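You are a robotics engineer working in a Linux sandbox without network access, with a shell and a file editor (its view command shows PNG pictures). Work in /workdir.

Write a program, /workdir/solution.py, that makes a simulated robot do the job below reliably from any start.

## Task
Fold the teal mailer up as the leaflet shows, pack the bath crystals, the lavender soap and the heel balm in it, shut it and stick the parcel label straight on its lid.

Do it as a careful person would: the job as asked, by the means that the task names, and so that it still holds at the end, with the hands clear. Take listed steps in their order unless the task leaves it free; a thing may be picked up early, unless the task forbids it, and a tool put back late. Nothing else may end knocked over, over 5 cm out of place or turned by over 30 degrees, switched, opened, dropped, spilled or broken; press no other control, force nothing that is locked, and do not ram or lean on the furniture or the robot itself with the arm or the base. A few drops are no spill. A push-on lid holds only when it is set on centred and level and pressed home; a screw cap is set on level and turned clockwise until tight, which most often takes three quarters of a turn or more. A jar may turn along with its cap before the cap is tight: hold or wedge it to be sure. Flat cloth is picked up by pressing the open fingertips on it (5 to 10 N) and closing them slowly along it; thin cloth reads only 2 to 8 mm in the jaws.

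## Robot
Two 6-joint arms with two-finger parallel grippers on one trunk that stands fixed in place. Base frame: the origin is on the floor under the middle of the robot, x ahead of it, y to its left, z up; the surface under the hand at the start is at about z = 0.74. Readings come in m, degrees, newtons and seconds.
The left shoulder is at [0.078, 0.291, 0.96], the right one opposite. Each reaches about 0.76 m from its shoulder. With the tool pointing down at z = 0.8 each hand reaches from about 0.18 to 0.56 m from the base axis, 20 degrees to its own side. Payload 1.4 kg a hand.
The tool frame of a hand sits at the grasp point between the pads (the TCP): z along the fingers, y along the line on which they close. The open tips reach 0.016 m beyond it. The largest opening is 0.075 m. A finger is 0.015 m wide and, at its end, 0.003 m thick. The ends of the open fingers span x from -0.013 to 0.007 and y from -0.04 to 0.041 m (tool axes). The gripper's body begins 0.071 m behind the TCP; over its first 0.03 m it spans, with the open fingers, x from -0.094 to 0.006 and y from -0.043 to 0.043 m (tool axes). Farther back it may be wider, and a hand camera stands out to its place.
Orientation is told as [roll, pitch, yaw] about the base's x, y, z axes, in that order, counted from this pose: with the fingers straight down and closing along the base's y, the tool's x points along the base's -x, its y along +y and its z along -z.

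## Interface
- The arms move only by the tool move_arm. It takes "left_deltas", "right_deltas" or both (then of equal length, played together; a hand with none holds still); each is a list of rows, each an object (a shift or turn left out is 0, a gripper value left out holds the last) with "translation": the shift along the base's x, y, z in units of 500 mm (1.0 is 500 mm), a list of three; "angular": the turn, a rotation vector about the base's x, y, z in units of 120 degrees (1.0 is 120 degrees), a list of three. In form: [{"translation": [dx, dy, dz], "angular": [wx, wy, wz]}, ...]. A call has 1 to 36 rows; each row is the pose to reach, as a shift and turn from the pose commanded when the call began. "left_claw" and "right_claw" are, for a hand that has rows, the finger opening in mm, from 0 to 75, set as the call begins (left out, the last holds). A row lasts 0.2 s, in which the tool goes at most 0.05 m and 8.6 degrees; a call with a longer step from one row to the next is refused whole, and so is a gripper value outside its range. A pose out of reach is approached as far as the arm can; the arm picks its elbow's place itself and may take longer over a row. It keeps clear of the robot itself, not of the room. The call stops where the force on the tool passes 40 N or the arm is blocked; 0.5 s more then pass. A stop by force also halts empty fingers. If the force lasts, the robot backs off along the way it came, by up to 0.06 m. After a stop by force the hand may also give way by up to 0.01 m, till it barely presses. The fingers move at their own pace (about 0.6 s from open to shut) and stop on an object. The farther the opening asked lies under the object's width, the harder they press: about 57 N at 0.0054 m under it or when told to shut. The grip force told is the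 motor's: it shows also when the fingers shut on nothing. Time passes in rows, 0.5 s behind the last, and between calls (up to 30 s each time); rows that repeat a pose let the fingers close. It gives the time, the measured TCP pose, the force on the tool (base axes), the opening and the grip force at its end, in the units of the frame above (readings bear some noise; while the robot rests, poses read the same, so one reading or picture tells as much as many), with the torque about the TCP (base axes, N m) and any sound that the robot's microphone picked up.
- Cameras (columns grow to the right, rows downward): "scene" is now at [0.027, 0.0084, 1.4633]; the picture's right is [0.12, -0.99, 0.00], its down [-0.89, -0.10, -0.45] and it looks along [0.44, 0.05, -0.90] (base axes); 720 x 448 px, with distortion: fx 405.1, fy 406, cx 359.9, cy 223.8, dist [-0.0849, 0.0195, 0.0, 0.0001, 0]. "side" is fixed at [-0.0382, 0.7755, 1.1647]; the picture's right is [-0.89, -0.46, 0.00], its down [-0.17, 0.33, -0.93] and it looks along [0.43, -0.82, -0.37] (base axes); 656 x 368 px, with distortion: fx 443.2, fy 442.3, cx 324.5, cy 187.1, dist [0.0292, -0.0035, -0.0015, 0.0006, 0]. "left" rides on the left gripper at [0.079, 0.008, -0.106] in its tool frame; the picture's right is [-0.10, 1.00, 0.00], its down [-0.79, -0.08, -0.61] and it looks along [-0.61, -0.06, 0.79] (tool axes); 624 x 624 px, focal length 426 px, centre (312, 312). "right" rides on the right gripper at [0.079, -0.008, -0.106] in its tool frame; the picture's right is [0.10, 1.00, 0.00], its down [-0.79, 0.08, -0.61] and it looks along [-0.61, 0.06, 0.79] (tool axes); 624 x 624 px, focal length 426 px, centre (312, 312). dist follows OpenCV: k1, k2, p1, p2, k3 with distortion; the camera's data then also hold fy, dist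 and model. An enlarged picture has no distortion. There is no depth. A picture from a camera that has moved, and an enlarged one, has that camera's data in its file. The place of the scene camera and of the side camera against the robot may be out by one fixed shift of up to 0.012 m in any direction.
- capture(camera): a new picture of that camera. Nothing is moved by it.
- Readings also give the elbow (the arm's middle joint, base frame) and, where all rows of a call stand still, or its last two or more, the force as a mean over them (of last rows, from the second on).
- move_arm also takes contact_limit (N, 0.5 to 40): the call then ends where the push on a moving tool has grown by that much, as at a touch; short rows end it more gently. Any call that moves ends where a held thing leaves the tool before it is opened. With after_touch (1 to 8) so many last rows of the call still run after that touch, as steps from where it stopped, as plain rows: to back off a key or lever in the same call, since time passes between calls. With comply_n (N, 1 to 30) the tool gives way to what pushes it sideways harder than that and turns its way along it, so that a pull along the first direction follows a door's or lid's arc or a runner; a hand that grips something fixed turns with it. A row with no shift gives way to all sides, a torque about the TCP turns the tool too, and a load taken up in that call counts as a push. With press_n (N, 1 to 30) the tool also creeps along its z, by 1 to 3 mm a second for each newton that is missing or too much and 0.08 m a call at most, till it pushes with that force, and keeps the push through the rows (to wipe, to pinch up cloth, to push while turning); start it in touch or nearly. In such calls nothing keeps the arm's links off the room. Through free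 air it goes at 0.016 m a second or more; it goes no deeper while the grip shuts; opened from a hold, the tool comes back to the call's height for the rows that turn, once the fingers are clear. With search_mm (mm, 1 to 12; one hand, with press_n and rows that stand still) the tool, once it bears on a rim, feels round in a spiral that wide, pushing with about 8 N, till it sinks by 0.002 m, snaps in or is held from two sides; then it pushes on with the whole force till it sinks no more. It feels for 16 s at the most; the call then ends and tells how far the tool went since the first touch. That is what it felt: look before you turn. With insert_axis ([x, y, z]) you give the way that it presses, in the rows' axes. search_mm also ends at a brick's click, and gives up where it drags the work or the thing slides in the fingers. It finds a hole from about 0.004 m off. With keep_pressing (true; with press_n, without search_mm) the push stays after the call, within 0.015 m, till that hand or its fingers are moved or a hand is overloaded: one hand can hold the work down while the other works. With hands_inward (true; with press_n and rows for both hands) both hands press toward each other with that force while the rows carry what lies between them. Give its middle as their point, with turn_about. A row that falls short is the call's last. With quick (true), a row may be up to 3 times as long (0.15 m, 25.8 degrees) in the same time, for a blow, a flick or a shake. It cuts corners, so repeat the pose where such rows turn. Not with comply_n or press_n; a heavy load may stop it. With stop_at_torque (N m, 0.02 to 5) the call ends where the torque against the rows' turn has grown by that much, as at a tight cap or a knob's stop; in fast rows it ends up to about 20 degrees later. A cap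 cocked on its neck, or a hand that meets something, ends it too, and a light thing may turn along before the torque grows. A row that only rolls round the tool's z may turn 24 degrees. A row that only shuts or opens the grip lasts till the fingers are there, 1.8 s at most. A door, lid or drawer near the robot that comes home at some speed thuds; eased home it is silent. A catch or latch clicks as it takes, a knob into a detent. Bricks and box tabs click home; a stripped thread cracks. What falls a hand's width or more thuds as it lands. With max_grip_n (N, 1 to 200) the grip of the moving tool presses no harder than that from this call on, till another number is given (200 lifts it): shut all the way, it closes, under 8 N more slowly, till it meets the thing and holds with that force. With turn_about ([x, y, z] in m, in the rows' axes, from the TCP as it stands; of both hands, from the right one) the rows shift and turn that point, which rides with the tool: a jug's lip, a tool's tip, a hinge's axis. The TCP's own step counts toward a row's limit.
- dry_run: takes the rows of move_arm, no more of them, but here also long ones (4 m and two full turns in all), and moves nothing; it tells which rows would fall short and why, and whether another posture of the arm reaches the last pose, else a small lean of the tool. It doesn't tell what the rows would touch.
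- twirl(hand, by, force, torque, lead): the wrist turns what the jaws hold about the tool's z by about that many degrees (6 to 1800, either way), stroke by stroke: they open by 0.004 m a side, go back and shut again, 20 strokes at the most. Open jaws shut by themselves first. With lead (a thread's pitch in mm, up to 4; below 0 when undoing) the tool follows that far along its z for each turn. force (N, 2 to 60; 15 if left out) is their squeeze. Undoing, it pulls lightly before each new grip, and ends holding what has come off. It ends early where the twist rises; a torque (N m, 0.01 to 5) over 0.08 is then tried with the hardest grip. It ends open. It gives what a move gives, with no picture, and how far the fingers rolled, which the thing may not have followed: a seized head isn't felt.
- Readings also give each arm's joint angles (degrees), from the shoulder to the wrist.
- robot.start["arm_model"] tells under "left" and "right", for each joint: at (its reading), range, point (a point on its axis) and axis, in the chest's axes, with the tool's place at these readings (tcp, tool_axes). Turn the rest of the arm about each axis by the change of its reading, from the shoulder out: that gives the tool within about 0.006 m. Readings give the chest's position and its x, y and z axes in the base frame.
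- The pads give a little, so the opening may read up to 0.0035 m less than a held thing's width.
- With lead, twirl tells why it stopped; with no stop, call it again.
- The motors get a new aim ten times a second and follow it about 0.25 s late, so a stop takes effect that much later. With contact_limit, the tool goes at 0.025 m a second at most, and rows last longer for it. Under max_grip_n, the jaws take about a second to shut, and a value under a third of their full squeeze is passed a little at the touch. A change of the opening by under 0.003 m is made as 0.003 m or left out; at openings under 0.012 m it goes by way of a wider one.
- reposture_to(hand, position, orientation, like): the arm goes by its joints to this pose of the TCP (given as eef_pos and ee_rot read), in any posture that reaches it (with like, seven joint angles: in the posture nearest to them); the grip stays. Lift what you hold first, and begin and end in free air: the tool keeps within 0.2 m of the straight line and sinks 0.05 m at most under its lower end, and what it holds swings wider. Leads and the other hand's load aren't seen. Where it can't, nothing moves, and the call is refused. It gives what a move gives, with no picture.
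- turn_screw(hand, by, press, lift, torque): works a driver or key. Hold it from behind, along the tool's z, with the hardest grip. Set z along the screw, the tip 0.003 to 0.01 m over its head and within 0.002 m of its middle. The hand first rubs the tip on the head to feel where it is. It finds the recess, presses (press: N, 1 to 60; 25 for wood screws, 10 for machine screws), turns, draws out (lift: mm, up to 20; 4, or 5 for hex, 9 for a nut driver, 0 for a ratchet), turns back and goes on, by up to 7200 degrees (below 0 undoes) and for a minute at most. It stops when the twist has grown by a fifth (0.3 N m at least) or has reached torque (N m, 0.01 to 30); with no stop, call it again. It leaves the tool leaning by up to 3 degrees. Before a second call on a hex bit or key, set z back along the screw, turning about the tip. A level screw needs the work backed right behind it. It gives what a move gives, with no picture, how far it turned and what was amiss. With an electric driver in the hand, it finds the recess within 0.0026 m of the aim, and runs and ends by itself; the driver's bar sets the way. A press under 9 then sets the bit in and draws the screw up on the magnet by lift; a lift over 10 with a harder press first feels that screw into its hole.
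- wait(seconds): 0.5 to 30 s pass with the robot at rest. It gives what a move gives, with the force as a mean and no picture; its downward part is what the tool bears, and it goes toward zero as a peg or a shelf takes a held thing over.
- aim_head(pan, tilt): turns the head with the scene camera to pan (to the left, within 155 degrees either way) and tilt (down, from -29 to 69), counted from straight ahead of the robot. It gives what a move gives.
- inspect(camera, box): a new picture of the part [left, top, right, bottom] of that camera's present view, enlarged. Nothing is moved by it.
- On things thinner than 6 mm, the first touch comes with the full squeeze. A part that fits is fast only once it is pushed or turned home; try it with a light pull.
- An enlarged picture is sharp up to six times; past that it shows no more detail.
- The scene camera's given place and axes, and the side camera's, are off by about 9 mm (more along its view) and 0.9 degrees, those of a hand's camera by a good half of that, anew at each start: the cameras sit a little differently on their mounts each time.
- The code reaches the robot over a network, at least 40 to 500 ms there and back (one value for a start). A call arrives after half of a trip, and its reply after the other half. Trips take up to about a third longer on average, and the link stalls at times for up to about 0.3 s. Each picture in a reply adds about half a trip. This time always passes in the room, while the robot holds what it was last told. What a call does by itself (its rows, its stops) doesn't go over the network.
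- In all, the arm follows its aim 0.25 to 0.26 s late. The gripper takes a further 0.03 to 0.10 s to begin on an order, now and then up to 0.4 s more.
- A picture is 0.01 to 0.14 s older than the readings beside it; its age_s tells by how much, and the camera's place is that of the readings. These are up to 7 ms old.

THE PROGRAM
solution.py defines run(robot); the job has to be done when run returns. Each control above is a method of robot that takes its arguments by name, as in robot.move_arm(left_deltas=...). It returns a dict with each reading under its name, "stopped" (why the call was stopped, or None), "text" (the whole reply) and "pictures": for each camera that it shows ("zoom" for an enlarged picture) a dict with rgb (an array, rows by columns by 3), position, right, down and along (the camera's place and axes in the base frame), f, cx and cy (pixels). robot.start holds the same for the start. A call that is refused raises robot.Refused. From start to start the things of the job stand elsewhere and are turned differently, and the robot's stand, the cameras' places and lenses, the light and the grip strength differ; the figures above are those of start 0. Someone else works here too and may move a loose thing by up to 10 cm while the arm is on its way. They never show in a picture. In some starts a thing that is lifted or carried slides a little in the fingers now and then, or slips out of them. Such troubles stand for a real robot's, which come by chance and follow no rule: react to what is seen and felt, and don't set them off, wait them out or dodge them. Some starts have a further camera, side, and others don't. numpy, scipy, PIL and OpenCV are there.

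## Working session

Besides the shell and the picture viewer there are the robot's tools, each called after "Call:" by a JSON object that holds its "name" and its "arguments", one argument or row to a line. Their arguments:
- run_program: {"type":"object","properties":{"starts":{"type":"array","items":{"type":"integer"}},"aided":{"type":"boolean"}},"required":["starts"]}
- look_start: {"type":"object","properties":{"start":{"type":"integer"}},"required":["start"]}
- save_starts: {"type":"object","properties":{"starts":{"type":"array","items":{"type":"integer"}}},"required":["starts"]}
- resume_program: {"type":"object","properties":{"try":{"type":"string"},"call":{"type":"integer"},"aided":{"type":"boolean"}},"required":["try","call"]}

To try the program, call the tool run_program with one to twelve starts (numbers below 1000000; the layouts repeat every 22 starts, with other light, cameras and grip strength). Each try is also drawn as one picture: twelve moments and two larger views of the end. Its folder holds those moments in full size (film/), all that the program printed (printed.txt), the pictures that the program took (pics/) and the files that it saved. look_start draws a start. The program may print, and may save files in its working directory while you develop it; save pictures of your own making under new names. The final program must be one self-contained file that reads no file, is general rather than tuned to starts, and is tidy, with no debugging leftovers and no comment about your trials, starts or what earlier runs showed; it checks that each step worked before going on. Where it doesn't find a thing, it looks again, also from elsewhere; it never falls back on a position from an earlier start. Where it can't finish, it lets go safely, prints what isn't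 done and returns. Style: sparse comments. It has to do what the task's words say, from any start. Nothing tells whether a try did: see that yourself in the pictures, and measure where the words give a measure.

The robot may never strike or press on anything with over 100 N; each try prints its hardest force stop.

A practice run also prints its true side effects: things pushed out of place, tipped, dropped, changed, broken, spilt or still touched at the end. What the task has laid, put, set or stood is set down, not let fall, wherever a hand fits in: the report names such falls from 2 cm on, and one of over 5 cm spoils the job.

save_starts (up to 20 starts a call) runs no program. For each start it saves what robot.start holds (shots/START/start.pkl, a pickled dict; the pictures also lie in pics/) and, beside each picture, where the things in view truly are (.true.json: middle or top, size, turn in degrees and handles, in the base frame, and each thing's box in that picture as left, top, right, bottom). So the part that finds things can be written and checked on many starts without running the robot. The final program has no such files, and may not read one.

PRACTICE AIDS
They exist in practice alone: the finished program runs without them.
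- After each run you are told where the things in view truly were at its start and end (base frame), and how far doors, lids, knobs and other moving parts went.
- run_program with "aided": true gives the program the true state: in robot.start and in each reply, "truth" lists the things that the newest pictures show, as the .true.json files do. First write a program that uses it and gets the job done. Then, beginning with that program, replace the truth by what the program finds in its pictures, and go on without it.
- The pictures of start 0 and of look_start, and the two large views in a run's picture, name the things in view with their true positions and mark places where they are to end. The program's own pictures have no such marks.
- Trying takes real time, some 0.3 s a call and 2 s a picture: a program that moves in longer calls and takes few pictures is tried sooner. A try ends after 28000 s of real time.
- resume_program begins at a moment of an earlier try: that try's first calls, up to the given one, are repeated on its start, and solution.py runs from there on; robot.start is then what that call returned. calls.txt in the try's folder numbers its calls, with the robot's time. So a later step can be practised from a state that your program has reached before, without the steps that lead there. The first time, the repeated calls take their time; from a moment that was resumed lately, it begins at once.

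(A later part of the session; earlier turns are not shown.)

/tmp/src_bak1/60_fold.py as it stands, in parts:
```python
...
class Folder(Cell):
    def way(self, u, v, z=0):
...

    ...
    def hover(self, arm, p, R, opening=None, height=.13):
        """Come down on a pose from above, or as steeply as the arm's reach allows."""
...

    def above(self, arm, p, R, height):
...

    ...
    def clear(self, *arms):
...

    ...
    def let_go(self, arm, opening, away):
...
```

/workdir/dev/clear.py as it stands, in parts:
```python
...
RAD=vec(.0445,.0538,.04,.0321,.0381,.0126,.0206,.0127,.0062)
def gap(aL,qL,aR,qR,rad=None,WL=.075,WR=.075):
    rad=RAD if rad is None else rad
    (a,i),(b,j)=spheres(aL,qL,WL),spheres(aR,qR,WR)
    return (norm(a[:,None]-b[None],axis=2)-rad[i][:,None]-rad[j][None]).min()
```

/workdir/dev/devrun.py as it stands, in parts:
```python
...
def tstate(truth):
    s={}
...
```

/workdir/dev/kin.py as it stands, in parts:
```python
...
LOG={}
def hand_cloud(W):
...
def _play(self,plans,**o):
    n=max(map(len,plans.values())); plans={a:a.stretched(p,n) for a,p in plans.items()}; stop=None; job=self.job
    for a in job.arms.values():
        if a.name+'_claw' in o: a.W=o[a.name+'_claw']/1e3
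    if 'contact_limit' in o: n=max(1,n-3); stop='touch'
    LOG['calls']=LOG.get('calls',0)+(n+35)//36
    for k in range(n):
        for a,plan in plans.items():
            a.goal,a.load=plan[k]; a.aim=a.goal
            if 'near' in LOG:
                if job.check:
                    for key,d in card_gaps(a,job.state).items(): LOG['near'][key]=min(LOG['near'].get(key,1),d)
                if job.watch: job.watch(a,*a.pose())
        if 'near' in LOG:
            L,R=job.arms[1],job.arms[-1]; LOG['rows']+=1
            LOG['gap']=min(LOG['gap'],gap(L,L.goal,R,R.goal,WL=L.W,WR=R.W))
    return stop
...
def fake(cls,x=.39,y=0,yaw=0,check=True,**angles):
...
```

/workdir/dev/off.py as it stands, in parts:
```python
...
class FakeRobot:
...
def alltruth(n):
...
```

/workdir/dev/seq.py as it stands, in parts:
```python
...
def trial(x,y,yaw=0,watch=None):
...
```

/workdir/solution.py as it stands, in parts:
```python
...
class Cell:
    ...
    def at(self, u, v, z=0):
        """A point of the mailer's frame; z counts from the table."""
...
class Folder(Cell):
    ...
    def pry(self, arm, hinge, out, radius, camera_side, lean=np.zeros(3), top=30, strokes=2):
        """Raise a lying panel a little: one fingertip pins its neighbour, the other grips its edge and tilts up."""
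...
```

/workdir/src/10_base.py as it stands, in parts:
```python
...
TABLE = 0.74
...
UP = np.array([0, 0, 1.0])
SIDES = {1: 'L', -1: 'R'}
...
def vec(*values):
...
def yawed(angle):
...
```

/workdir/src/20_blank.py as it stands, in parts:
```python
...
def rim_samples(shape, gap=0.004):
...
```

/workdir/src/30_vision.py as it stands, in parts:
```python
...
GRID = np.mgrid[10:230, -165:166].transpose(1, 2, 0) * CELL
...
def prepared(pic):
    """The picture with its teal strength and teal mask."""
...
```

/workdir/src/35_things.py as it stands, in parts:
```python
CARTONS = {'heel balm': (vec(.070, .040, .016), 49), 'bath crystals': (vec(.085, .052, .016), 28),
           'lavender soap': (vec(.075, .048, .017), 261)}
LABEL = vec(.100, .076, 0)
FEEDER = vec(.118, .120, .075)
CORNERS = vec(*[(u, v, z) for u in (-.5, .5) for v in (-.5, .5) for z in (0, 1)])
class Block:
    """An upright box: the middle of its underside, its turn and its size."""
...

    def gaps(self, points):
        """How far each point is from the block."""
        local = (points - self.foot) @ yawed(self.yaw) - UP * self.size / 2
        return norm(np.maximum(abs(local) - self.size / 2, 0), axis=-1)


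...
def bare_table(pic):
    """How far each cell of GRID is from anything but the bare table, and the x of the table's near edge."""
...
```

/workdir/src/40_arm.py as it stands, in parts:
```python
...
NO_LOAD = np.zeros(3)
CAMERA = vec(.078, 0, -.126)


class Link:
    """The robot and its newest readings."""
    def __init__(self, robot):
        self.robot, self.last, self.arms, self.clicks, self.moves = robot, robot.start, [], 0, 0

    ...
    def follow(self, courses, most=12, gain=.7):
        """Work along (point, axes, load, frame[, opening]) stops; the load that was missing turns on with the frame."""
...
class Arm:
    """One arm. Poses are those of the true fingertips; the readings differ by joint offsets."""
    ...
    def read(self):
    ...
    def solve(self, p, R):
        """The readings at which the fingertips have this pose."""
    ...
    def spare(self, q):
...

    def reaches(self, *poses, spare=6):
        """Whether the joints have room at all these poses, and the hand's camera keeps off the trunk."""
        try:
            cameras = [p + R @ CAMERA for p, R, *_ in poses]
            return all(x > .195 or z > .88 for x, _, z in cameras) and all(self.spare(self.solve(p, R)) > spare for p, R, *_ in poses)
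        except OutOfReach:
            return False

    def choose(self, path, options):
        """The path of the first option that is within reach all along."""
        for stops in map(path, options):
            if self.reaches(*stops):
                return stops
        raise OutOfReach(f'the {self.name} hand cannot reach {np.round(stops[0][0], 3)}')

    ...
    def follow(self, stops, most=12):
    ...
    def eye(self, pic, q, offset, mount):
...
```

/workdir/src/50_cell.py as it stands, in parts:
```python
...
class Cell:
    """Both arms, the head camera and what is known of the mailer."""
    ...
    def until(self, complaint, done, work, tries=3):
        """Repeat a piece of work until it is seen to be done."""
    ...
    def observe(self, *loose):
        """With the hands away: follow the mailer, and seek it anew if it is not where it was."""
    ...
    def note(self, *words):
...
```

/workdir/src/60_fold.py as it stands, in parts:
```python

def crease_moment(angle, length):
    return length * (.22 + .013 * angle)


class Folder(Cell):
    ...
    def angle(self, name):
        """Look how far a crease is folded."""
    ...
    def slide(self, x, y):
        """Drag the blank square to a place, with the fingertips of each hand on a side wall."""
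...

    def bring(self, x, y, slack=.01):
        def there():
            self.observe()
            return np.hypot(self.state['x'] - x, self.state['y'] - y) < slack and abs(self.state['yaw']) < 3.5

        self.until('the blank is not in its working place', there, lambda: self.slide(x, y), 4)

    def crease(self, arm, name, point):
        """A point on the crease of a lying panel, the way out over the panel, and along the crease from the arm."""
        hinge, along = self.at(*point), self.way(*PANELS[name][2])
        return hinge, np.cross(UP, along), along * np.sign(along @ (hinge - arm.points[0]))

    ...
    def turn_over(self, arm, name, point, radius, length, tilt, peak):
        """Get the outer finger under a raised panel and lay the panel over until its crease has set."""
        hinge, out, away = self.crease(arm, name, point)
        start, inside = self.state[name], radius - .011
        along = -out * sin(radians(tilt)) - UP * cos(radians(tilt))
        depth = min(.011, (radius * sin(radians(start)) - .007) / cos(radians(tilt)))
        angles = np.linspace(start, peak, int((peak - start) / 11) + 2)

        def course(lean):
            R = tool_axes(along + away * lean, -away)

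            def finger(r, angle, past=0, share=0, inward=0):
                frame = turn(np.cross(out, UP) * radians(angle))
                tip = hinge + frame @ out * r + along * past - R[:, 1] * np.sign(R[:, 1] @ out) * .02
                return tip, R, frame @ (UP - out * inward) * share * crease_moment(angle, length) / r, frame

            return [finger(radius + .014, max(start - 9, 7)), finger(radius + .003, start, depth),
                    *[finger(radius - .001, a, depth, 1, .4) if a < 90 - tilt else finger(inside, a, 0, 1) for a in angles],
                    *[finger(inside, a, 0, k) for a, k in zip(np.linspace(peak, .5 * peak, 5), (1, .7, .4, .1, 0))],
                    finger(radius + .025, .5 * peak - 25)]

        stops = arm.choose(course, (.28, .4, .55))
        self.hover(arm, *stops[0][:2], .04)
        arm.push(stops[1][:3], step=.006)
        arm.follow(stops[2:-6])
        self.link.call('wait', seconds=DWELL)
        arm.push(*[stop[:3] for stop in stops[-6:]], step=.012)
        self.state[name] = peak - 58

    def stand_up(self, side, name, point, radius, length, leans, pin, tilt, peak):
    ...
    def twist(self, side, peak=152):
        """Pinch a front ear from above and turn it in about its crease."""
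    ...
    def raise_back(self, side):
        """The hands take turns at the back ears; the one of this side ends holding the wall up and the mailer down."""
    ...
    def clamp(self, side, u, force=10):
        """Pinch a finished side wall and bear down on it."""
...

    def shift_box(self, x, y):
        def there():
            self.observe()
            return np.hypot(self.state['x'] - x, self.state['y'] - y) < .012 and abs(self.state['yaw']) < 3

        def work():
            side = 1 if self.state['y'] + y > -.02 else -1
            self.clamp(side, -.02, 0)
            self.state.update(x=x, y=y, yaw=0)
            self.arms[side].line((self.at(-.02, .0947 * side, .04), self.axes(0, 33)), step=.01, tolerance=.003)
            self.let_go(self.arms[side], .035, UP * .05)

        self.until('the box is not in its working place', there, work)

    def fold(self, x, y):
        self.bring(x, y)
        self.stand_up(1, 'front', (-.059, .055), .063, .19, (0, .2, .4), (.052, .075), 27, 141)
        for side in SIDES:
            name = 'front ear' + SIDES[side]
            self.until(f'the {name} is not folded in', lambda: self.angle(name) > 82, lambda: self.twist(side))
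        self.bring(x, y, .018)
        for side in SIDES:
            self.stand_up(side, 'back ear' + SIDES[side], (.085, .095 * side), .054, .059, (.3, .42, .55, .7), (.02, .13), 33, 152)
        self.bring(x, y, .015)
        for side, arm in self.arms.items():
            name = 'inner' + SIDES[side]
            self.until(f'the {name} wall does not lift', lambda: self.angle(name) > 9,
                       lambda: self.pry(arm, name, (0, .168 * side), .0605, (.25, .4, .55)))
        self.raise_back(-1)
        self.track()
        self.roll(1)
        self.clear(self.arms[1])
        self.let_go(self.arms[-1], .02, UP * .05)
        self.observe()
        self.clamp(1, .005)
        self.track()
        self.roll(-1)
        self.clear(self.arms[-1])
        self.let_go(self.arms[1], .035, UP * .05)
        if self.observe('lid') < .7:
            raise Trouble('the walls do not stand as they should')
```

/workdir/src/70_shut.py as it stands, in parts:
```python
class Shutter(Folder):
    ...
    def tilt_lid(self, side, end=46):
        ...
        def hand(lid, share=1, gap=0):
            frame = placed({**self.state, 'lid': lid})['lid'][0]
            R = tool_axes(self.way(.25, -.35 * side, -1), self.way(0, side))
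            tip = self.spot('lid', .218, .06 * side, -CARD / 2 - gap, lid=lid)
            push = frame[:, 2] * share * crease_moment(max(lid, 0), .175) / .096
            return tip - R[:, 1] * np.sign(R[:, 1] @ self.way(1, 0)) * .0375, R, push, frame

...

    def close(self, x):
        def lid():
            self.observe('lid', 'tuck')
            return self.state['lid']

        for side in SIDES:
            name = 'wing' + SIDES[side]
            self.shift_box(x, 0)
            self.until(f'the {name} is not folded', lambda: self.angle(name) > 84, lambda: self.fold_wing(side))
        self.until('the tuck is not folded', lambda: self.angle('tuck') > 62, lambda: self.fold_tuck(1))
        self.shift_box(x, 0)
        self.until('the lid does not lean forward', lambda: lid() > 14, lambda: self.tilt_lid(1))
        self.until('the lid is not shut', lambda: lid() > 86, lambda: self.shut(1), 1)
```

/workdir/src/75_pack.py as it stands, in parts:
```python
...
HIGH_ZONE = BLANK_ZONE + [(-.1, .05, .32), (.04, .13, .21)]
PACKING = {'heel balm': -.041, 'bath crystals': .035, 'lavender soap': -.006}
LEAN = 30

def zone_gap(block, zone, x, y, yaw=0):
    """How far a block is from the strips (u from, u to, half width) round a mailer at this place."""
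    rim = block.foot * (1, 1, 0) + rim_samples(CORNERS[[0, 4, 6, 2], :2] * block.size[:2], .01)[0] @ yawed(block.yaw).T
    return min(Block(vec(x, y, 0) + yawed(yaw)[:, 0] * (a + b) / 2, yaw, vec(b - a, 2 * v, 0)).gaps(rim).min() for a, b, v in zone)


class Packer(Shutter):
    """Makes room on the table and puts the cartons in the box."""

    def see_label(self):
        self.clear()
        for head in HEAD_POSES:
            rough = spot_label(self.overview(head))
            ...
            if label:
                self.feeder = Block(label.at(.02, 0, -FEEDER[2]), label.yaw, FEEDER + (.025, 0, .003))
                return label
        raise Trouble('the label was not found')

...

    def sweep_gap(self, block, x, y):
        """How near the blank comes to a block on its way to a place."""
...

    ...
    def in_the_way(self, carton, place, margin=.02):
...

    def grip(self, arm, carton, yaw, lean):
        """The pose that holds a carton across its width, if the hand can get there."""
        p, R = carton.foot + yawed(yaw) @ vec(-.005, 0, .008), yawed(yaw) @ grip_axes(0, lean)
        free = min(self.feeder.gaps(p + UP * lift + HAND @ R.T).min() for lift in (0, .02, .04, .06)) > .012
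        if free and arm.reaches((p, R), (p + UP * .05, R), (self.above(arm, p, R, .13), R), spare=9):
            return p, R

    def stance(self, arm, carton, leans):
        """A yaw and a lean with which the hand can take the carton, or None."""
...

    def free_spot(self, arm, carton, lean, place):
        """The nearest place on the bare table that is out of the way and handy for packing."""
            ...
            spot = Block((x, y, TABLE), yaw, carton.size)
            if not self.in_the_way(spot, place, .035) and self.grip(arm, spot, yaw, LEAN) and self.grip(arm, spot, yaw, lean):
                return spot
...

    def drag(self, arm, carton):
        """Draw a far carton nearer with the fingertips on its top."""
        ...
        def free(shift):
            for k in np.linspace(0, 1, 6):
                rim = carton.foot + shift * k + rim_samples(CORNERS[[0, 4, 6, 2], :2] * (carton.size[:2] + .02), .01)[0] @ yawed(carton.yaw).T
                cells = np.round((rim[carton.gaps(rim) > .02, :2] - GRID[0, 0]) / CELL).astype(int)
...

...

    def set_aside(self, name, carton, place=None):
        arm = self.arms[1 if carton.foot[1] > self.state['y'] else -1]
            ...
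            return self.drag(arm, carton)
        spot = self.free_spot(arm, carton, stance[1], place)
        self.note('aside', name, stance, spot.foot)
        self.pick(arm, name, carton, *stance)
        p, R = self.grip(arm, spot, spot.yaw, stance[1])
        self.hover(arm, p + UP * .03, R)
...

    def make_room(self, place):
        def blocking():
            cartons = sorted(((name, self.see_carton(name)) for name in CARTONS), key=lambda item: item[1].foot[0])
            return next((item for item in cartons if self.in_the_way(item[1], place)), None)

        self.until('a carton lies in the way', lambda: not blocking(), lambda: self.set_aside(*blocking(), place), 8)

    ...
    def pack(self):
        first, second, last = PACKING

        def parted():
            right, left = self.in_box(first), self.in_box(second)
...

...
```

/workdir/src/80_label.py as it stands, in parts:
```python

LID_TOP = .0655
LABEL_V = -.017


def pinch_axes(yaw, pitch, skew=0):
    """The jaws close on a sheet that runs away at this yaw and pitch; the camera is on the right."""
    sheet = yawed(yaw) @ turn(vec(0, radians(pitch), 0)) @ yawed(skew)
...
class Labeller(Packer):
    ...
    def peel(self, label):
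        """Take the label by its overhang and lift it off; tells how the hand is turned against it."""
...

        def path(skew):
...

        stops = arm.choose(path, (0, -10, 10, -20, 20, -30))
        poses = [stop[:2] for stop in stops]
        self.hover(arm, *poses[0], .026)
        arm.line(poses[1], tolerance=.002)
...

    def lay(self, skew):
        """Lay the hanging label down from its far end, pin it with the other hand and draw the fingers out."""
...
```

```bash
cd /workdir && cat > dev/t.py <<'E'
src=open('/workdir/dev/seq.py').read().split("if __name__")[0]; exec(src)
PTS=[]
def watch(a,p,R):
    job=trial.job
    if job.now.startswith(('enter','wing','tuck','tilt','shut','lay')): return
    C,T=hand_cloud(a.W); C=np.r_[C,[[s*.007,k*(a.W/2+.002),0] for s in(-1,1) for k in(-1,1)]]@R.T+p-job.at(0,0)
    PTS.append(C[C[:,2]<.09])
for x,y in((.39,.0),(.39,.11)): print(trial(x,y,0,watch))
P=np.vstack(PTS)*1000
for zmax in(24,86):
    Q=P[P[:,2]<zmax]; print('z<',zmax)
    for u in range(-180,240,20):
        m=(Q[:,0]>=u)&(Q[:,0]<u+20)
        if m.any(): print('  u %d..%d v %.0f..%.0f'%(u,u+20,Q[m,1].min(),Q[m,1].max()))
E
python3 dev/t.py
```

```text
0.39 0.00 0 tilt:gap22 lay:gap-4
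0.39 0.11 0 tilt:gap21 lay:gap-4
z< 24
  u -140..-120 v -278..278
  u -120..-100 v 48..62
  u -80..-60 v 48..62
  u -60..-40 v -315..315
  u -40..-20 v -280..280
  u -20..0 v -271..271
  u 0..20 v -263..263
  u 20..40 v -142..142
  u 40..60 v -149..149
  u 60..80 v -180..180
  u 80..100 v -165..165
  u 100..120 v -66..66
z< 86
  u -180..-160 v -20..176
  u -160..-140 v -294..294
  u -140..-120 v -310..310
  u -120..-100 v -293..293
  u -100..-80 v -168..168
  u -80..-60 v -335..335
  u -60..-40 v -346..346
  u -40..-20 v -357..357
  u -20..0 v -368..368
  u 0..20 v -380..380
  u 20..40 v -370..370
  u 40..60 v -342..342
  u 60..80 v -251..251
  u 80..100 v -228..228
  u 100..120 v -230..230
  u 120..140 v -234..234
  u 140..160 v -238..238
```

```bash
cd /workdir && cat >> dev/t.py <<'E'
print()
Q=P[(P[:,2]<80)&(P[:,1]<0)]
print([(u,int(-Q[(Q[:,0]>=u)&(Q[:,0]<u+10),1].min())) for u in range(0,160,10) if ((Q[:,0]>=u)&(Q[:,0]<u+10)).any()])
Q=P[(P[:,1]<-130)][::3]/1000
for n in range(20):
    T=alltruth(n); t=T['parcel label']; label=Block(t['centre'],t['yaw']+90,LABEL)
    feeder=Block(label.at(.02,0,-FEEDER[2]),label.yaw,FEEDER+(.025,0,.003))
    e=bare_table(prepared(FakeRobot(n).start['pictures']['scene']))[1]
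    row=[]
    for x in(.38,.39,.40,.42):
        row.append(next((y for y in np.arange(0,.2,.01) if feeder.gaps(Q+(x,y,TABLE)).min()>.012 and zone_gap(feeder,BLANK_ZONE,x,y)>.012),9))
    print(n,'edge %.3f'%e,np.round(row,2))
E
python3 dev/t.py | tail -22
```

```text
[(0, 359), (10, 348), (20, 370), (30, 359), (40, 341), (50, 233), (60, 210), (70, 227), (80, 227), (90, 223), (100, 230), (110, 201), (120, 233), (130, 212), (150, 233)]
0 edge 0.214 [0.02 0.04 0.06 0.09]
1 edge 0.290 [0. 0. 0. 0.]
2 edge 0.258 [0. 0. 0. 0.]
3 edge 0.278 [0.  0.  0.  0.1]
4 edge 0.334 [0. 0. 0. 0.]
5 edge 0.242 [0.05 0.06 0.07 0.08]
6 edge 0.266 [0.03 0.04 0.05 0.05]
7 edge 0.270 [0. 0. 0. 0.]
8 edge 0.222 [0.14 0.14 0.14 0.18]
9 edge 0.258 [0.   0.01 0.02 0.04]
10 edge 0.254 [0. 0. 0. 0.]
11 edge 0.254 [0. 0. 0. 0.]
12 edge 0.246 [0.16 0.16 0.17 0.18]
13 edge 0.218 [0.03 0.03 0.03 0.03]
14 edge 0.218 [0.09 0.1  0.1  0.1 ]
15 edge 0.266 [0. 0. 0. 0.]
16 edge 0.298 [0. 0. 0. 0.]
17 edge 0.218 [0.01 0.02 0.02 0.04]
18 edge 0.254 [0.19 9.   9.   9.  ]
19 edge 0.274 [0.08 0.1  0.1  0.09]
```

```bash
cd /workdir && cat > dev/t.py <<'E'
exec(open('/workdir/dev/off.py').read())
EAR=BLANK_ZONE+[(-.06,.16,.235)]
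ROLL=BLANK_ZONE+[(-.15,.047,.365),(.04,.16,.235)]
for n in range(20):
    T=alltruth(n); t=T['parcel label']; label=Block(t['centre'],t['yaw']+90,LABEL)
    feeder=Block(label.at(.0215,0,-FEEDER[2]),label.yaw,FEEDER+(.025,0,.003))
    e=bare_table(prepared(FakeRobot(n).start['pictures']['scene']))[1]
    f=lambda Z,xs:np.round([next((y for y in np.arange(0,.2,.01) if zone_gap(feeder,Z,x,y)>.012),9) for x in xs],2)
    print(n,'edge %.3f'%e,f(EAR,(.375,.39,.42)),f(ROLL,(.335,.35,.37,.39)))
E
python3 dev/t.py; python3 - <<'E'
src=open('/workdir/dev/seq.py').read().split("if __name__")[0]; exec(src)
M={}
def watch(a,p,R):
    job=trial.job
    C,T=hand_cloud(a.W); C=C@R.T+p-job.at(0,0)
    m=M.setdefault(job.now,[9,9,9,9,-9])
    m[0]=min(m[0],C[T=='cam',2].min()); m[1]=min(m[1],C[T=='body',2].min())
    c=p+R@CAMERA
    if c[2]<.875: m[2]=min(m[2],c[0]-job.state['x'])
    if a.side<0 and (C[:,2]<.08).any(): m[3]=min(m[3],C[C[:,2]<.08,1].min()); m[4]=max(m[4],C[C[:,2]<.08,0].max())
print(trial(.39,.02,0,watch))
for k,m in M.items(): print(k,np.round(np.array(m)*1e3))
print(trial(.335,.12)); print(trial(.335,.0))
E
```

```text
0 edge 0.214 [0.02 0.02 0.02] [0.02 0.02 0.02 0.06]
1 edge 0.290 [0. 0. 0.] [0. 0. 0. 0.]
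2 edge 0.258 [0. 0. 0.] [0. 0. 0. 0.]
3 edge 0.278 [0. 0. 0.] [0. 0. 0. 0.]
4 edge 0.334 [0. 0. 0.] [0. 0. 0. 0.]
5 edge 0.242 [0. 0. 0.] [0.   0.   0.06 0.07]
6 edge 0.266 [0.02 0.04 0.05] [0.   0.   0.01 0.04]
7 edge 0.270 [0. 0. 0.] [0. 0. 0. 0.]
8 edge 0.222 [0.14 0.14 0.14] [0.12 0.14 0.14 0.14]
9 edge 0.258 [0.   0.01 0.04] [0.   0.   0.   0.01]
10 edge 0.254 [0. 0. 0.] [0. 0. 0. 0.]
11 edge 0.254 [0. 0. 0.] [0. 0. 0. 0.]
12 edge 0.246 [0.1 0.1 0.1] [0.08 0.09 0.16 0.17]
13 edge 0.218 [0.03 0.03 0.03] [0.   0.   0.03 0.03]
14 edge 0.218 [0.09 0.1  0.1 ] [0.01 0.04 0.08 0.1 ]
15 edge 0.266 [0. 0. 0.] [0. 0. 0. 0.]
16 edge 0.298 [0. 0. 0.] [0. 0. 0. 0.]
17 edge 0.218 [0.01 0.02 0.04] [0.   0.   0.   0.02]
18 edge 0.254 [0.18 9.   9.  ] [0.12 0.12 0.17 9.  ]
19 edge 0.274 [0.07 0.09 0.09] [0.   0.   0.03 0.09]
0.39 0.02 0 tilt:gap22 lay:gap-4
slide [  92.   80. -122. -178.   30.]
pry [  104.    66.   -95.  9000. -9000.]
front [  54.   64. -163. -213.  102.]
fe1 [  54.   72.   20. -268.   69.]
fe-1 [  54.   72.   20. -191.   12.]
bp1 [   74.    60.   -26.  9000. -9000.]
be1 [  54.   57.  -24. -268.   69.]
bp-1 [  74.   60.  -26. -174.  158.]
be-1 [  54.   57.  -24. -234.  160.]
in1 [   80.    62.  -106.  9000. -9000.]
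in-1 [  80.   62. -106. -250.   77.]
back [  54.   92. -131. -122.  114.]
rollL [  11.   18. -132. -125.   26.]
rollR [  11.   18. -132. -370.   47.]
enter1 [   58.    76.  -136.  9000. -9000.]
enter-1 [  58.   76. -136.  -49.   17.]
wing1 [  130.   180.  9000.  9000. -9000.]
wing-1 [  130.   180.  9000.  9000. -9000.]
tuck [  81.  104. -174. -128.  -29.]
tilt [  81.  104. -174. -128.  -29.]
shut [  136.   128.  9000.  9000. -9000.]
lay [  94.   63. -184.  -24.  -60.]
0.34 0.12 0 front:l(-118,55,18) fe1:l(-127,135,130) fe-1:r(-127,-135,130) tilt:gap15 lay:gap-4
0.34 0.00 0 front:l(-118,55,18) fe1:l(-127,135,130) fe-1:r(-127,-135,130) tilt:gap16 lay:gap-4
```

```bash
cd /workdir && python3 - <<'E'
src=open('/workdir/dev/seq.py').read().split("if __name__")[0]; exec(src)
for lean in (.28,.42,.55,.7):
  for op in ('pry','turn'):
    job=fake(Labeller,.39,.02,0,check=False); job.state['back earR']=14; PTS=[]
    def watch(a,p,R):
        C,T=hand_cloud(a.W); C=C@R.T+p-job.at(0,0); PTS.append(C[C[:,2]<.083])
    job.watch=watch; LOG.update(gap=1,rows=0,calls=0,near={})
    A=job.arms[-1]; A.choose=lambda path,o:path(lean)
    job.pry(A,'back earR',(.085,-.095),.054,0) if op=='pry' else job.turn_over(A,'back earR',(.085,-.095),.054,.059,33,152)
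    Q=np.vstack(PTS)*1000
    print(lean,op,[(u,int(-Q[(Q[:,0]>=u)&(Q[:,0]<u+20),1].min())) for u in range(40,180,20) if ((Q[:,0]>=u)&(Q[:,0]<u+20)).any()])
E
```

```text
0.28 pry [(40, 174), (60, 173), (80, 174), (100, 173), (120, 174), (140, 62)]
0.28 turn [(40, 233), (60, 237), (80, 227), (100, 230), (120, 233), (140, 237)]
0.42 pry [(40, 173), (60, 173), (80, 174), (100, 174), (120, 173), (140, 45)]
0.42 turn [(40, 230), (60, 236), (80, 231), (100, 236), (120, 215), (140, 237)]
0.55 pry [(40, 173), (60, 174), (80, 173), (100, 174), (120, 33)]
0.55 turn [(40, 234), (60, 227), (80, 235), (100, 238), (120, 233)]
0.7 pry [(40, 173), (60, 174), (80, 173), (100, 174)]
0.7 turn [(40, 232), (60, 231), (80, 236), (100, 218)]
```

```bash
cd /workdir && python3 - <<'E'
p='/workdir/src/75_pack.py'; s=open(p).read()
a=s.index('HAND = '); b=s.index('PACKING = ')
s=s[:a]+'''# Strips (u from, u to, half width) that the mailer and the hands take up: just over the table, and up to the feeder's top.
FLAT = [(-.122, .122, .149), (-.06, .06, .229), (.122, .292, .14)]
EARS_LOW, EARS_HIGH = FLAT + [(.06, .11, .185)], FLAT + [(-.03, .07, .27), (.04, .125, .238)]
ROLL_LOW, ROLL_HIGH = FLAT + [(-.14, .02, .315)], FLAT + [(-.15, .047, .365), (.04, .08, .25)]
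BOX = [(-.07, .07, .12)]
'''+s[b:]
a=s.index('def zone_gap'); b=s.index('class Packer')
s=s[:a]+'''def gap(block, zones):
    """How far a block is from zones, each of them strips round a mailer at some x, y and yaw."""
    rim = block.rim() * (1, 1, 0)
    return min(Block(vec(x, y, 0) + yawed(yaw)[:, 0] * (a + b) / 2, yaw, vec(b - a, 2 * v, 0)).gaps(rim).min()
               for strips, (x, y, yaw) in zones for a, b, v in strips)


def sweep(start, end):
    return [(FLAT, place) for place in np.linspace(start, end, 6)]


'''+s[b:]
s=s.replace('''                self.feeder = Block(label.at(.02, 0, -FEEDER[2]), label.yaw, FEEDER + (.025, 0, .003))
''','''                self.link.obstacles = [Block(label.at(.034, 0, -FEEDER[2]), label.yaw, FEEDER),
                                       Block(label.at(0, 0, -FEEDER[2]), label.yaw, LABEL + UP * FEEDER[2])]
''')
a=s.index('    def sweep_gap'); b=s.index('    def grip(')
s=s[:a]+'''    def plan_places(self):
        """Places for the ears, the side walls and the packing: well on the table, in reach and clear of the feeder."""
        def best(start, rows, strips, wish):
            def cost(place):
                room = min(gap(block, [(strips, place), *sweep(start, place)]) for block in self.link.obstacles)
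                return 10 * max(.015 - room, 0) + norm((place - wish) * (2, 1, 0))

            return min((vec(x, y, 0) for x in rows for y in np.arange(0, .121, .01)), key=cost)

        self.see_label()
        self.observe()
        edge, now = bare_table(self.view)[1], vec(self.state['x'], self.state['y'], self.state['yaw'])
        rows = np.arange(.34, max(.41, edge + .096), .01)
        ears = best(now, [x for x in rows if x > max(.375, edge + .085) and not .11 < x - edge < .135], EARS_HIGH, (.39, .02, 0))
        walls = best(ears, rows[rows > edge + .065], ROLL_HIGH, ears - (.01, 0, 0))
        box = vec(max(.39, edge + .07), 0, 0)
        self.zones = [(BOX, box), (EARS_LOW, ears), (ROLL_LOW, walls), *sweep(now, ears), *sweep(ears, walls)]
        self.note('places', edge, ears, walls, box)
        return ears[:2], walls[:2], box[:2]

'''+s[b:]
s=s.replace('''        free = min(self.feeder.gaps(p + UP * lift + HAND @ R.T).min() for lift in (0, .02, .04, .06)) > .012
        if free and arm.reaches((p, R), (p + UP * .05, R), (self.above(arm, p, R, .13), R), spare=9):
''','''        if arm.reaches(*[(p + UP * lift, R) for lift in (0, .025, .05)], (self.above(arm, p, R, .13), R), spare=9):
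''')
s=s.replace("def free_spot(self, arm, carton, lean, place):","def free_spot(self, arm, carton, lean):")
s=s.replace("if not self.in_the_way(spot, place, .035) and","if gap(spot, self.zones) > .035 and")
s=s.replace("def set_aside(self, name, carton, place=None):","def set_aside(self, name, carton):").replace("stance[1], place)","stance[1])")
s=s.replace("def make_room(self, place):","def make_room(self):").replace("if self.in_the_way(item[1], place))","if gap(item[1], self.zones) < .02)").replace("self.set_aside(*blocking(), place)","self.set_aside(*blocking())")
s=s.replace("rim = carton.foot + shift * k + rim_samples(CORNERS[[0, 4, 6, 2], :2] * (carton.size[:2] + .02), .01)[0] @ yawed(carton.yaw).T","rim = Block(carton.foot + shift * k, carton.yaw, carton.size + .02).rim()")
s=s.replace('''        first, second, last = PACKING
''','''        first, second, last = PACKING
        self.zones = self.zones[:1]
''')
s=s.replace('''    def see_label(self):''','''    zones = ()

    def see_label(self):''')
open(p,'w').write(s)

p='/workdir/src/35_things.py'; s=open(p).read()
s=s.replace('''    def gaps(self, points):''','''    def rim(self):
        return self.foot + rim_samples(CORNERS[[0, 4, 6, 2], :2] * self.size[:2], .01)[0] @ yawed(self.yaw).T

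    def gaps(self, points):''')
open(p,'w').write(s)

p='/workdir/src/40_arm.py'; s=open(p).read()
s=s.replace("CAMERA = vec(.078, 0, -.126)\n",'''CAMERA = vec(.078, 0, -.126)
HAND = vec(*[(x, y, -back) for x, back in ((0, 0), (.007, .04), (-.045, .04), (.007, .08), (-.045, .08), (-.095, .062), (-.095, .117))
             for y in (-.045, 0, .045)], *[(x, y, -back) for x in (.06, .095) for y in (-.022, .022) for back in (.111, .141)])
''')
s=s.replace("self.robot, self.last, self.arms, self.clicks, self.moves = robot, robot.start, [], 0, 0","self.robot, self.last, self.arms, self.obstacles = robot, robot.start, [], []\n        self.clicks = self.moves = 0")
a=s.index('    def reaches('); b=s.index('    def choose(')
s=s[:a]+'''    def reaches(self, *poses, spare=6):
        """Whether at all these poses the joints have room, and the hand keeps off the trunk and the obstacles."""
        for p, R, *_ in poses:
            x, _, z = p + R @ CAMERA
            if x < .195 and z < .88 or any(block.gaps(p + HAND @ R.T).min() < .01 for block in self.link.obstacles):
                return False
            try:
                if self.spare(self.solve(p, R)) < spare:
                    return False
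            except OutOfReach:
                return False
        return True

'''+s[b:]
open(p,'w').write(s)

p='/workdir/src/60_fold.py'; s=open(p).read()
s=s.replace("(.28, .4, .55))","(.28, .42, .55, .7))")
a=s.index('    def shift_box'); b=s.index('        self.raise_back(-1)')
s=s[:a]+'''    def shift_box(self, x, y):
        def work():
            side = 1 if self.state['y'] + y > -.02 else -1
            arm, shut = self.arms[side], self.state.get('lid', 0) > 80
            point, axes = ((0, 0, LID_TOP), (-90 * side, 0, -25 * side)) if shut else ((-.02, .0947 * side, .04), (0, 33))
            if shut:
                self.hover(arm, self.at(*point) + UP * .01, self.axes(*axes), .06)
            else:
                self.clamp(side, point[0], 0)
            start = self.at(*point), self.axes(*axes), -UP * 5 * shut, np.eye(3)
            self.state.update(x=x, y=y, yaw=0)
            arm.follow([start] + [(self.at(*point), self.axes(*axes), *start[2:])] * 3, 2)
            self.let_go(arm, .06 if shut else .035, UP * .05)

        self.until('the box is not in its working place', lambda: self.lies_at(x, y, .012), work)

    def fold(self, ears, walls):
        self.bring(*ears)
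        self.stand_up(1, 'front', (-.059, .055), .063, .19, (0, .2, .4), (.052, .075), 27, 141)
        for side in SIDES:
            name = 'front ear' + SIDES[side]
            self.bring(*ears, .015)
            self.until(f'the {name} is not folded in', lambda: self.angle(name) > 82, lambda: self.twist(side))
        for side in SIDES:
            self.bring(*ears, .02)
            self.stand_up(side, 'back ear' + SIDES[side], (.085, .095 * side), .054, .059, (.3, .42, .55, .7), (.02, .13), 33, 152)
        self.bring(*walls)
        for side, arm in self.arms.items():
            name = 'inner' + SIDES[side]
            self.until(f'the {name} wall does not lift', lambda: self.angle(name) > 9,
                       lambda: self.pry(arm, name, (0, .168 * side), .0605, (.25, .4, .55)))
'''+s[b:]
a=s.index('    def bring('); b=s.index('    def crease(')
s=s[:a]+'''    def lies_at(self, x, y, slack):
        self.observe()
        return np.hypot(self.state['x'] - x, self.state['y'] - y) < slack and abs(self.state['yaw']) < 3.5

    def bring(self, x, y, slack=.01):
        self.until('the blank is not in its working place', lambda: self.lies_at(x, y, slack), lambda: self.slide(x, y), 4)

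'''+s[b:]
s=s.replace('''

def crease_moment''','''

LID_TOP = .0655


def crease_moment''',1)
open(p,'w').write(s)

p='/workdir/src/70_shut.py'; s=open(p).read()
s=s.replace("def close(self, x):","def close(self, place):").replace("self.shift_box(x, 0)","self.shift_box(*place)").replace("self.way(.25, -.35 * side, -1)","self.way(.25, -.45 * side, -1)").replace(".218, .06 * side",".218, .066 * side")
open(p,'w').write(s)

p='/workdir/src/80_label.py'; s=open(p).read()
s=s.replace("LID_TOP = .0655\n","")
s=s.replace('''        stops = arm.choose(path,''','''        obstacles, self.link.obstacles = self.link.obstacles, []
        stops = arm.choose(path,''').replace('''        poses = [stop[:2] for stop in stops]
''','''        poses, self.link.obstacles = [stop[:2] for stop in stops], obstacles
''')
open(p,'w').write(s)
E
cat > dev/plan.py <<'E'
# offline check of the planner on the saved layouts
exec(open('/workdir/dev/kin.py').read())
Cell.note=lambda *a:None
Cell.nip=lambda s,arm,t,g:setattr(arm,'W',t)
def one(n):
    T=alltruth(n); m=tstate(list(T.values())); job=fake(Labeller,m['x'],m['y'],m['yaw'],check=False); out=[]
    t=T['parcel label']; label=Block(t['centre'],t['yaw']+90,LABEL)
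    C={k:Block((*T[k]['centre'][:2],TABLE),T[k]['yaw'],CARTONS[k][0]) for k in CARTONS}
    edge=bare_table(prepared(FakeRobot(n).start['pictures']['scene']))[1]
    job.link.obstacles=[Block(label.at(.034,0,-FEEDER[2]),label.yaw,FEEDER),Block(label.at(0,0,-FEEDER[2]),label.yaw,LABEL+UP*FEEDER[2])]
    P=np.dstack([GRID,np.full(GRID.shape[:2],TABLE)]).reshape(-1,3); flat=[True]
    def bt(pic):
        S=job.state; B=[Block(job.at((a+b)/2,0),S['yaw'],vec(b-a,2*v,.1)) for a,b,v in (FLAT if flat[0] else [(-.06,.06,.1),(.06,.2,.17)])]
        f=job.link.obstacles[0]; B.append(Block(f.foot*(1.1,1.1,1),f.yaw,f.size))
        d=np.min([b.gaps(P) for b in [*C.values(),*job.link.obstacles,*B]],0).reshape(GRID.shape[:2])
        return np.minimum(d,np.clip(GRID[...,0]-edge,0,1)),edge
    globals()['bare_table']=bt
    job.see_label=lambda:label; job.observe=lambda *a:1
    t0=time.time(); pl=job.plan_places(); out.append('%d e%.3f %s t%.1f'%(n,edge,' '.join('(%.2f,%.2f)'%tuple(p) for p in pl),time.time()-t0))
    room=min(gap(b,[(EARS_HIGH,(*pl[0],0)),(ROLL_HIGH,(*pl[1],0)),*job.zones[3:]]) for b in job.link.obstacles); out.append('room%.0f'%(room*1e3))
    def aside(k):
        c=C[k]; arm=job.arms[1 if c.foot[1]>job.state['y'] else -1]; st=job.stance(arm,c,(LEAN,15,0,42))
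        if st:
            C[k]=job.free_spot(arm,c,st[1]); out.append('%s:l%d>(%.2f,%.2f)'%(k[0],st[1],*C[k].foot[:2]))
        else:
            got=[]; f=arm.follow; arm.follow=lambda stops,m:got.append(stops[-1][0]-stops[0][0]); job.drag(arm,c); del arm.follow; job.clear()
            C[k]=Block(c.foot+got[0],c.yaw,c.size); out.append('%s:DRAG(%.2f,%.2f)'%(k[0],*got[0][:2]))
    try:
        for i in range(8):
            b=[k for k in sorted(C,key=lambda k:C[k].foot[0]) if gap(C[k],job.zones)<.02]
            if not b: break
            aside(b[0])
        job.slide(*pl[0]); job.clear(); job.slide(*pl[1]); job.clear()
        job.state.update(x=pl[2][0],y=0); flat[0]=False; job.zones=job.zones[:1]; out.append('|')
        for k in PACKING:
            for i in range(5):
                arm=job.arms[1 if C[k].foot[1]>0 else -1]
                if job.stance(arm,C[k],[LEAN]): break
                aside(k)
            else: out.append('STUCK '+k)
            del C[k]
        LOG.update(gap=1,rows=0,calls=0,near={})
        sk=job.peel(label); out.append('skew%d'%sk); job.lay(sk)
    except Trouble as e: out.append('!!'+str(e))
    return ' '.join(out)
if __name__=='__main__':
    from multiprocessing import Pool
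    with Pool(2) as p:
        for r in p.map(one,range(20)): print(r)
E
sed -i 's/^def gap(aL/def arm_gap(aL/' dev/clear.py; sed -i "s/LOG\['gap'\],gap(L/LOG['gap'],arm_gap(L/" dev/kin.py; time python3 dev/plan.py
```

```text
multiprocessing.pool.RemoteTraceback: 
"""
Traceback (most recent call last):
  File "/workdir/dev/plan.py", line 30, in one
    b=[k for k in sorted(C,key=lambda k:C[k].foot[0]) if gap(C[k],job.zones)<.02]
                                                         ~~~^^^^^^^^^^^^^^^^
  File "/workdir/src/75_pack.py", line 15, in gap
    return min(Block(vec(x, y, 0) + yawed(yaw)[:, 0] * (a + b) / 2, yaw, vec(b - a, 2 * v, 0)).gaps(rim).min()
  File "/workdir/src/75_pack.py", line 16, in <genexpr>
    for strips, (x, y, yaw) in zones for a, b, v in strips)
                                         ^^^^^^^
ValueError: too many values to unpack (expected 3)
"""

The above exception was the direct cause of the following exception:

Traceback (most recent call last):
  File "/workdir/dev/plan.py", line 49, in <module>
    for r in p.map(one,range(20)): print(r)
             ~~~~~^^^^^^^^^^^^^^^
ValueError: too many values to unpack (expected 3)

real	0m3.183s
user	0m4.865s
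sys	0m0.248s
```

```bash
cd /workdir && sed -i 's/^BOX=/BOXSTATE=/' dev/kin.py; time python3 dev/plan.py
```

```text
multiprocessing.pool.RemoteTraceback: 
"""
Traceback (most recent call last):
  File "/workdir/dev/plan.py", line 9, in one
    edge=bare_table(prepared(FakeRobot(n).start['pictures']['scene']))[1]
         ~~~~~~~~~~^^^^^^^^^^^^^^^^^^^^^^^^^^^^^^^^^^^^^^^^^^^^^^^^^^^
  File "/workdir/dev/plan.py", line 14, in bt
    f=job.link.obstacles[0]; B.append(Block(f.foot*(1.1,1.1,1),f.yaw,f.size))
      ~~~~~~~~~~~~~~~~~~^^^
IndexError: list index out of range
"""

The above exception was the direct cause of the following exception:

Traceback (most recent call last):
  File "/workdir/dev/plan.py", line 49, in <module>
    for r in p.map(one,range(20)): print(r)
             ~~~~~^^^^^^^^^^^^^^^
IndexError: list index out of range

real	0m11.480s
user	0m18.439s
sys	0m0.458s
```

```bash
cd /workdir && sed -i 's/^def one(n):/real_bt=bare_table\ndef one(n):/; s/edge=bare_table(prepared/edge=real_bt(prepared/' dev/plan.py; time python3 dev/plan.py
```

```text
multiprocessing.pool.RemoteTraceback: 
"""
Traceback (most recent call last):
  File "/workdir/dev/plan.py", line 20, in one
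    t0=time.time(); pl=job.plan_places(); out.append('%d e%.3f %s t%.1f'%(n,edge,' '.join('(%.2f,%.2f)'%tuple(p) for p in pl),time.time()-t0))
                       ~~~~~~~~~~~~~~~^^
  File "/workdir/src/75_pack.py", line 64, in plan_places
    ears = best(now, [x for x in rows if x > max(.375, edge + .085) and not .11 < x - edge < .135], EARS_HIGH, (.39, .02, 0))
  File "/workdir/src/75_pack.py", line 58, in best
    return min((vec(x, y, 0) for x in rows for y in np.arange(0, .121, .01)), key=cost)
ValueError: min() iterable argument is empty
"""

The above exception was the direct cause of the following exception:

Traceback (most recent call last):
  File "/workdir/dev/plan.py", line 50, in <module>
    for r in p.map(one,range(20)): print(r)
             ~~~~~^^^^^^^^^^^^^^^
ValueError: min() iterable argument is empty

real	0m8.130s
user	0m13.804s
sys	0m0.464s
```

```bash
cd /workdir && sed -i 's/rows = np.arange(.34, max(.41, edge + .096), .01)/rows = np.arange(.34, max(.415, edge + .1), .01)/' src/75_pack.py; sed -i 's/not .11 < x - edge < .135\]/not .112 < x - edge < .135]/' src/75_pack.py; time python3 dev/plan.py 2>&1 | tail -22
```

```text
0 e0.214 (0.39,0.02) (0.38,0.02) (0.39,0.00) t0.4 room17 h:l0>(0.39,-0.40) b:l30>(0.52,0.40) | skew0
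1 e0.290 (0.39,0.02) (0.38,0.02) (0.39,0.00) t0.3 room64 l:l30>(0.42,0.43) h:l30>(0.46,-0.42) b:l30>(0.49,0.35) | skew0
2 e0.258 (0.40,0.02) (0.39,0.02) (0.39,0.00) t0.3 room1 l:l30>(0.42,0.41) | skew0
3 e0.278 (0.38,0.02) (0.37,0.02) (0.39,0.00) t0.5 room47 h:l30>(0.41,-0.40) | skew0
4 e0.334 (0.42,0.02) (0.41,0.02) (0.40,0.00) t0.2 room61 h:l30>(0.42,-0.39) b:l30>(0.41,0.41) | skew0
5 e0.242 (0.39,0.02) (0.37,0.04) (0.39,0.00) t0.4 room15 l:l30>(0.46,0.40) h:l30>(0.33,-0.37) | skew-10
6 e0.266 (0.41,0.03) (0.40,0.03) (0.39,0.00) t0.3 room19 h:l30>(0.42,-0.39) | l:DRAG(-0.08,0.00) skew0
7 e0.270 (0.38,0.02) (0.37,0.02) (0.39,0.00) t0.4 room44 b:l30>(0.36,0.43) | skew0
8 e0.222 (0.39,0.02) (0.38,0.02) (0.39,0.00) t0.4 room0 h:l30>(0.47,-0.44) | skew0
9 e0.258 (0.40,0.02) (0.39,0.02) (0.39,0.00) t0.4 room34 h:l30>(0.42,-0.39) | skew-30
10 e0.254 (0.39,0.02) (0.38,0.02) (0.39,0.00) t0.4 room69 l:l30>(0.46,0.46) h:l30>(0.41,-0.39) | skew0
11 e0.254 (0.39,0.02) (0.38,0.02) (0.39,0.00) t0.4 room0 b:l30>(0.42,0.41) | skew0
12 e0.246 (0.39,0.10) (0.36,0.10) (0.39,0.00) t0.4 room19 l:l30>(0.42,0.49) h:l30>(0.42,-0.39) | !!the right hand cannot reach [ 0.42  -0.294  0.865]
13 e0.218 (0.39,0.02) (0.38,0.02) (0.39,0.00) t0.4 room22 l:l30>(0.42,0.41) | skew0
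14 e0.218 (0.38,0.04) (0.37,0.04) (0.39,0.00) t0.5 room17 | skew0
15 e0.266 (0.41,0.02) (0.40,0.02) (0.39,0.00) t0.3 room59 h:l30>(0.42,-0.39) | skew0
16 e0.298 (0.39,0.02) (0.38,0.02) (0.39,0.00) t0.3 room48 h:l30>(0.42,-0.40) l:l30>(0.42,0.41) | b:DRAG(-0.08,-0.01) skew0
17 e0.218 (0.39,0.02) (0.38,0.02) (0.39,0.00) t0.4 room36 h:l30>(0.42,-0.39) | skew-30
18 e0.254 (0.39,0.12) (0.38,0.12) (0.39,0.00) t0.5 room12 h:l30>(0.42,-0.39) l:l30>(0.52,0.41) | b:l42>(0.41,0.38) skew0
19 e0.274 (0.38,0.02) (0.37,0.02) (0.39,0.00) t0.3 room35 l:l30>(0.47,0.38) b:l30>(0.36,0.41) | skew0
real	0m10.817s
user	0m19.122s
sys	0m0.351s
```

```bash
cd /workdir && cat > dev/t.py <<'E'
exec(open('/workdir/dev/kin.py').read())
job=fake(Labeller,.39,0,0,check=False); arm=job.arms[-1]
print(degrees(arm.range).round().tolist())
def sp(p,R):
    old=Arm.spare; Arm.spare=lambda s,q:99
    try: q=arm.solve(p,R); m=degrees(np.minimum(q-arm.range[:,0],arm.range[:,1]-q)); r=(m.min(),m.argmin())
    except OutOfReach: r=(-99,9)
    Arm.spare=old; return r
for n in (12,9,17,5,0,18,15,8):
    t=alltruth(n)['parcel label']; label=Block(t['centre'],t['yaw']+90,LABEL); print(n,label.foot,label.yaw)
    for pitch in (22,28,35,42):
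        print('  ',pitch,[ '%d:%d(j%d)'%(sk,*min(sp(label.at(u-.04,0,z),pinch_axes(label.yaw,pitch,sk)) for u,z in ((-.04, .05), (-.035, .01), (0, 0), (.02, .09), (-.02, .12)))) for sk in (20,10,0,-10,-20,-30,-40)])
print('lay',[ '%d:%d(j%d)'%(sk,*min(sp(job.at(u,-.017,LID_TOP+z),pinch_axes(0,24,sk)) for u,z in ((-.024,.12),(-.037,0),(-.072,0.05)))) for sk in (20,10,0,-10,-20,-30,-40)])
E
python3 dev/t.py
```

```text
[[-148.0, 173.0], [-88.0, 118.0], [2.0, 175.0], [-88.0, 88.0], [2.0, 178.0], [-118.0, 118.0]]
12 [ 0.487 -0.25   0.815] 33.0
   22 ['20:-26(j5)', '10:-5(j5)', '0:6(j5)', '-10:-7(j3)', '-20:-16(j3)', '-30:-18(j3)', '-40:-15(j3)']
   28 ['20:-27(j5)', '10:-9(j5)', '0:2(j5)', '-10:5(j2)', '-20:1(j3)', '-30:-2(j3)', '-40:-2(j3)']
   35 ['20:-27(j5)', '10:-11(j5)', '0:0(j5)', '-10:7(j5)', '-20:7(j2)', '-30:8(j2)', '-40:11(j2)']
   42 ['20:-25(j5)', '10:-12(j5)', '0:-2(j5)', '-10:5(j5)', '-20:11(j2)', '-30:12(j2)', '-40:14(j2)']
9 [ 0.587 -0.288  0.815] 40.0
   22 ['20:-45(j5)', '10:-20(j5)', '0:-5(j5)', '-10:3(j5)', '-20:9(j5)', '-30:7(j3)', '-40:3(j3)']
   28 ['20:-44(j5)', '10:-24(j5)', '0:-10(j5)', '-10:0(j5)', '-20:5(j5)', '-30:8(j5)', '-40:11(j5)']
   35 ['20:-42(j5)', '10:-26(j5)', '0:-13(j5)', '-10:-5(j5)', '-20:1(j5)', '-30:5(j5)', '-40:7(j5)']
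   42 ['20:-40(j5)', '10:-27(j5)', '0:-16(j5)', '-10:-8(j5)', '-20:-2(j5)', '-30:1(j5)', '-40:4(j5)']
17 [ 0.563 -0.302  0.815] 38.0
   22 ['20:-49(j5)', '10:-22(j5)', '0:-6(j5)', '-10:3(j5)', '-20:8(j5)', '-30:2(j3)', '-40:-2(j3)']
   28 ['20:-47(j5)', '10:-26(j5)', '0:-11(j5)', '-10:-1(j5)', '-20:4(j5)', '-30:9(j5)', '-40:7(j3)']
   35 ['20:-44(j5)', '10:-27(j5)', '0:-14(j5)', '-10:-5(j5)', '-20:1(j5)', '-30:5(j5)', '-40:8(j5)']
   42 ['20:-41(j5)', '10:-28(j5)', '0:-16(j5)', '-10:-8(j5)', '-20:-2(j5)', '-30:2(j5)', '-40:5(j5)']
5 [ 0.454 -0.389  0.815] -21.0
   22 ['20:-181(j2)', '10:-17(j3)', '0:-3(j3)', '-10:9(j2)', '-20:17(j2)', '-30:21(j4)', '-40:15(j4)']
   28 ['20:-1(j2)', '10:0(j2)', '0:5(j2)', '-10:12(j2)', '-20:21(j2)', '-30:25(j4)', '-40:19(j4)']
   35 ['20:2(j2)', '10:4(j2)', '0:9(j2)', '-10:16(j2)', '-20:25(j2)', '-30:30(j4)', '-40:24(j4)']
   42 ['20:7(j2)', '10:10(j2)', '0:14(j2)', '-10:21(j2)', '-20:29(j2)', '-30:35(j4)', '-40:28(j4)']
0 [ 0.506 -0.308  0.815] -27.0
   22 ['20:5(j3)', '10:17(j3)', '0:28(j2)', '-10:27(j4)', '-20:20(j4)', '-30:16(j4)', '-40:9(j3)']
   28 ['20:15(j2)', '10:22(j2)', '0:30(j2)', '-10:31(j4)', '-20:25(j4)', '-30:22(j4)', '-40:10(j3)']
   35 ['20:18(j2)', '10:25(j2)', '0:34(j2)', '-10:37(j4)', '-20:31(j4)', '-30:27(j4)', '-40:9(j3)']
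   42 ['20:22(j2)', '10:29(j2)', '0:38(j2)', '-10:43(j4)', '-20:37(j4)', '-30:28(j3)', '-40:7(j3)']
18 [ 0.581 -0.113  0.815] -19.0
   22 ['20:35(j3)', '10:40(j4)', '0:30(j4)', '-10:23(j4)', '-20:18(j4)', '-30:-99(j9)', '-40:-99(j9)']
   28 ['20:46(j3)', '10:44(j4)', '0:35(j4)', '-10:28(j4)', '-20:24(j4)', '-30:-99(j9)', '-40:-99(j9)']
   35 ['20:53(j2)', '10:49(j4)', '0:41(j4)', '-10:34(j4)', '-20:16(j3)', '-30:-99(j9)', '-40:-99(j9)']
   42 ['20:57(j2)', '10:55(j4)', '0:47(j4)', '-10:34(j3)', '-20:-99(j9)', '-30:-99(j9)', '-40:-99(j9)']
15 [ 0.605 -0.317  0.815] 25.0
   22 ['20:-8(j5)', '10:3(j5)', '0:10(j5)', '-10:14(j5)', '-20:13(j3)', '-30:11(j3)', '-40:11(j3)']
   28 ['20:-12(j5)', '10:0(j5)', '0:6(j5)', '-10:11(j5)', '-20:15(j5)', '-30:17(j5)', '-40:19(j5)']
   35 ['20:-15(j5)', '10:-3(j5)', '0:3(j5)', '-10:9(j5)', '-20:12(j5)', '-30:15(j5)', '-40:17(j5)']
   42 ['20:-16(j5)', '10:-5(j5)', '0:1(j5)', '-10:6(j5)', '-20:10(j5)', '-30:13(j5)', '-40:15(j5)']
8 [ 0.529 -0.183  0.815] -29.0
   22 ['20:30(j3)', '10:32(j4)', '0:24(j4)', '-10:20(j4)', '-20:18(j4)', '-30:-24(j3)', '-40:-99(j9)']
   28 ['20:38(j2)', '10:37(j4)', '0:30(j4)', '-10:26(j4)', '-20:17(j3)', '-30:-20(j3)', '-40:-99(j9)']
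   35 ['20:41(j2)', '10:43(j4)', '0:36(j4)', '-10:32(j4)', '-20:14(j3)', '-30:-99(j9)', '-40:-99(j9)']
   42 ['20:44(j2)', '10:49(j4)', '0:43(j4)', '-10:33(j3)', '-20:10(j3)', '-30:-99(j9)', '-40:-99(j9)']
lay ['20:23(j3)', '10:33(j4)', '0:26(j4)', '-10:22(j4)', '-20:20(j4)', '-30:5(j3)', '-40:-31(j3)']
```

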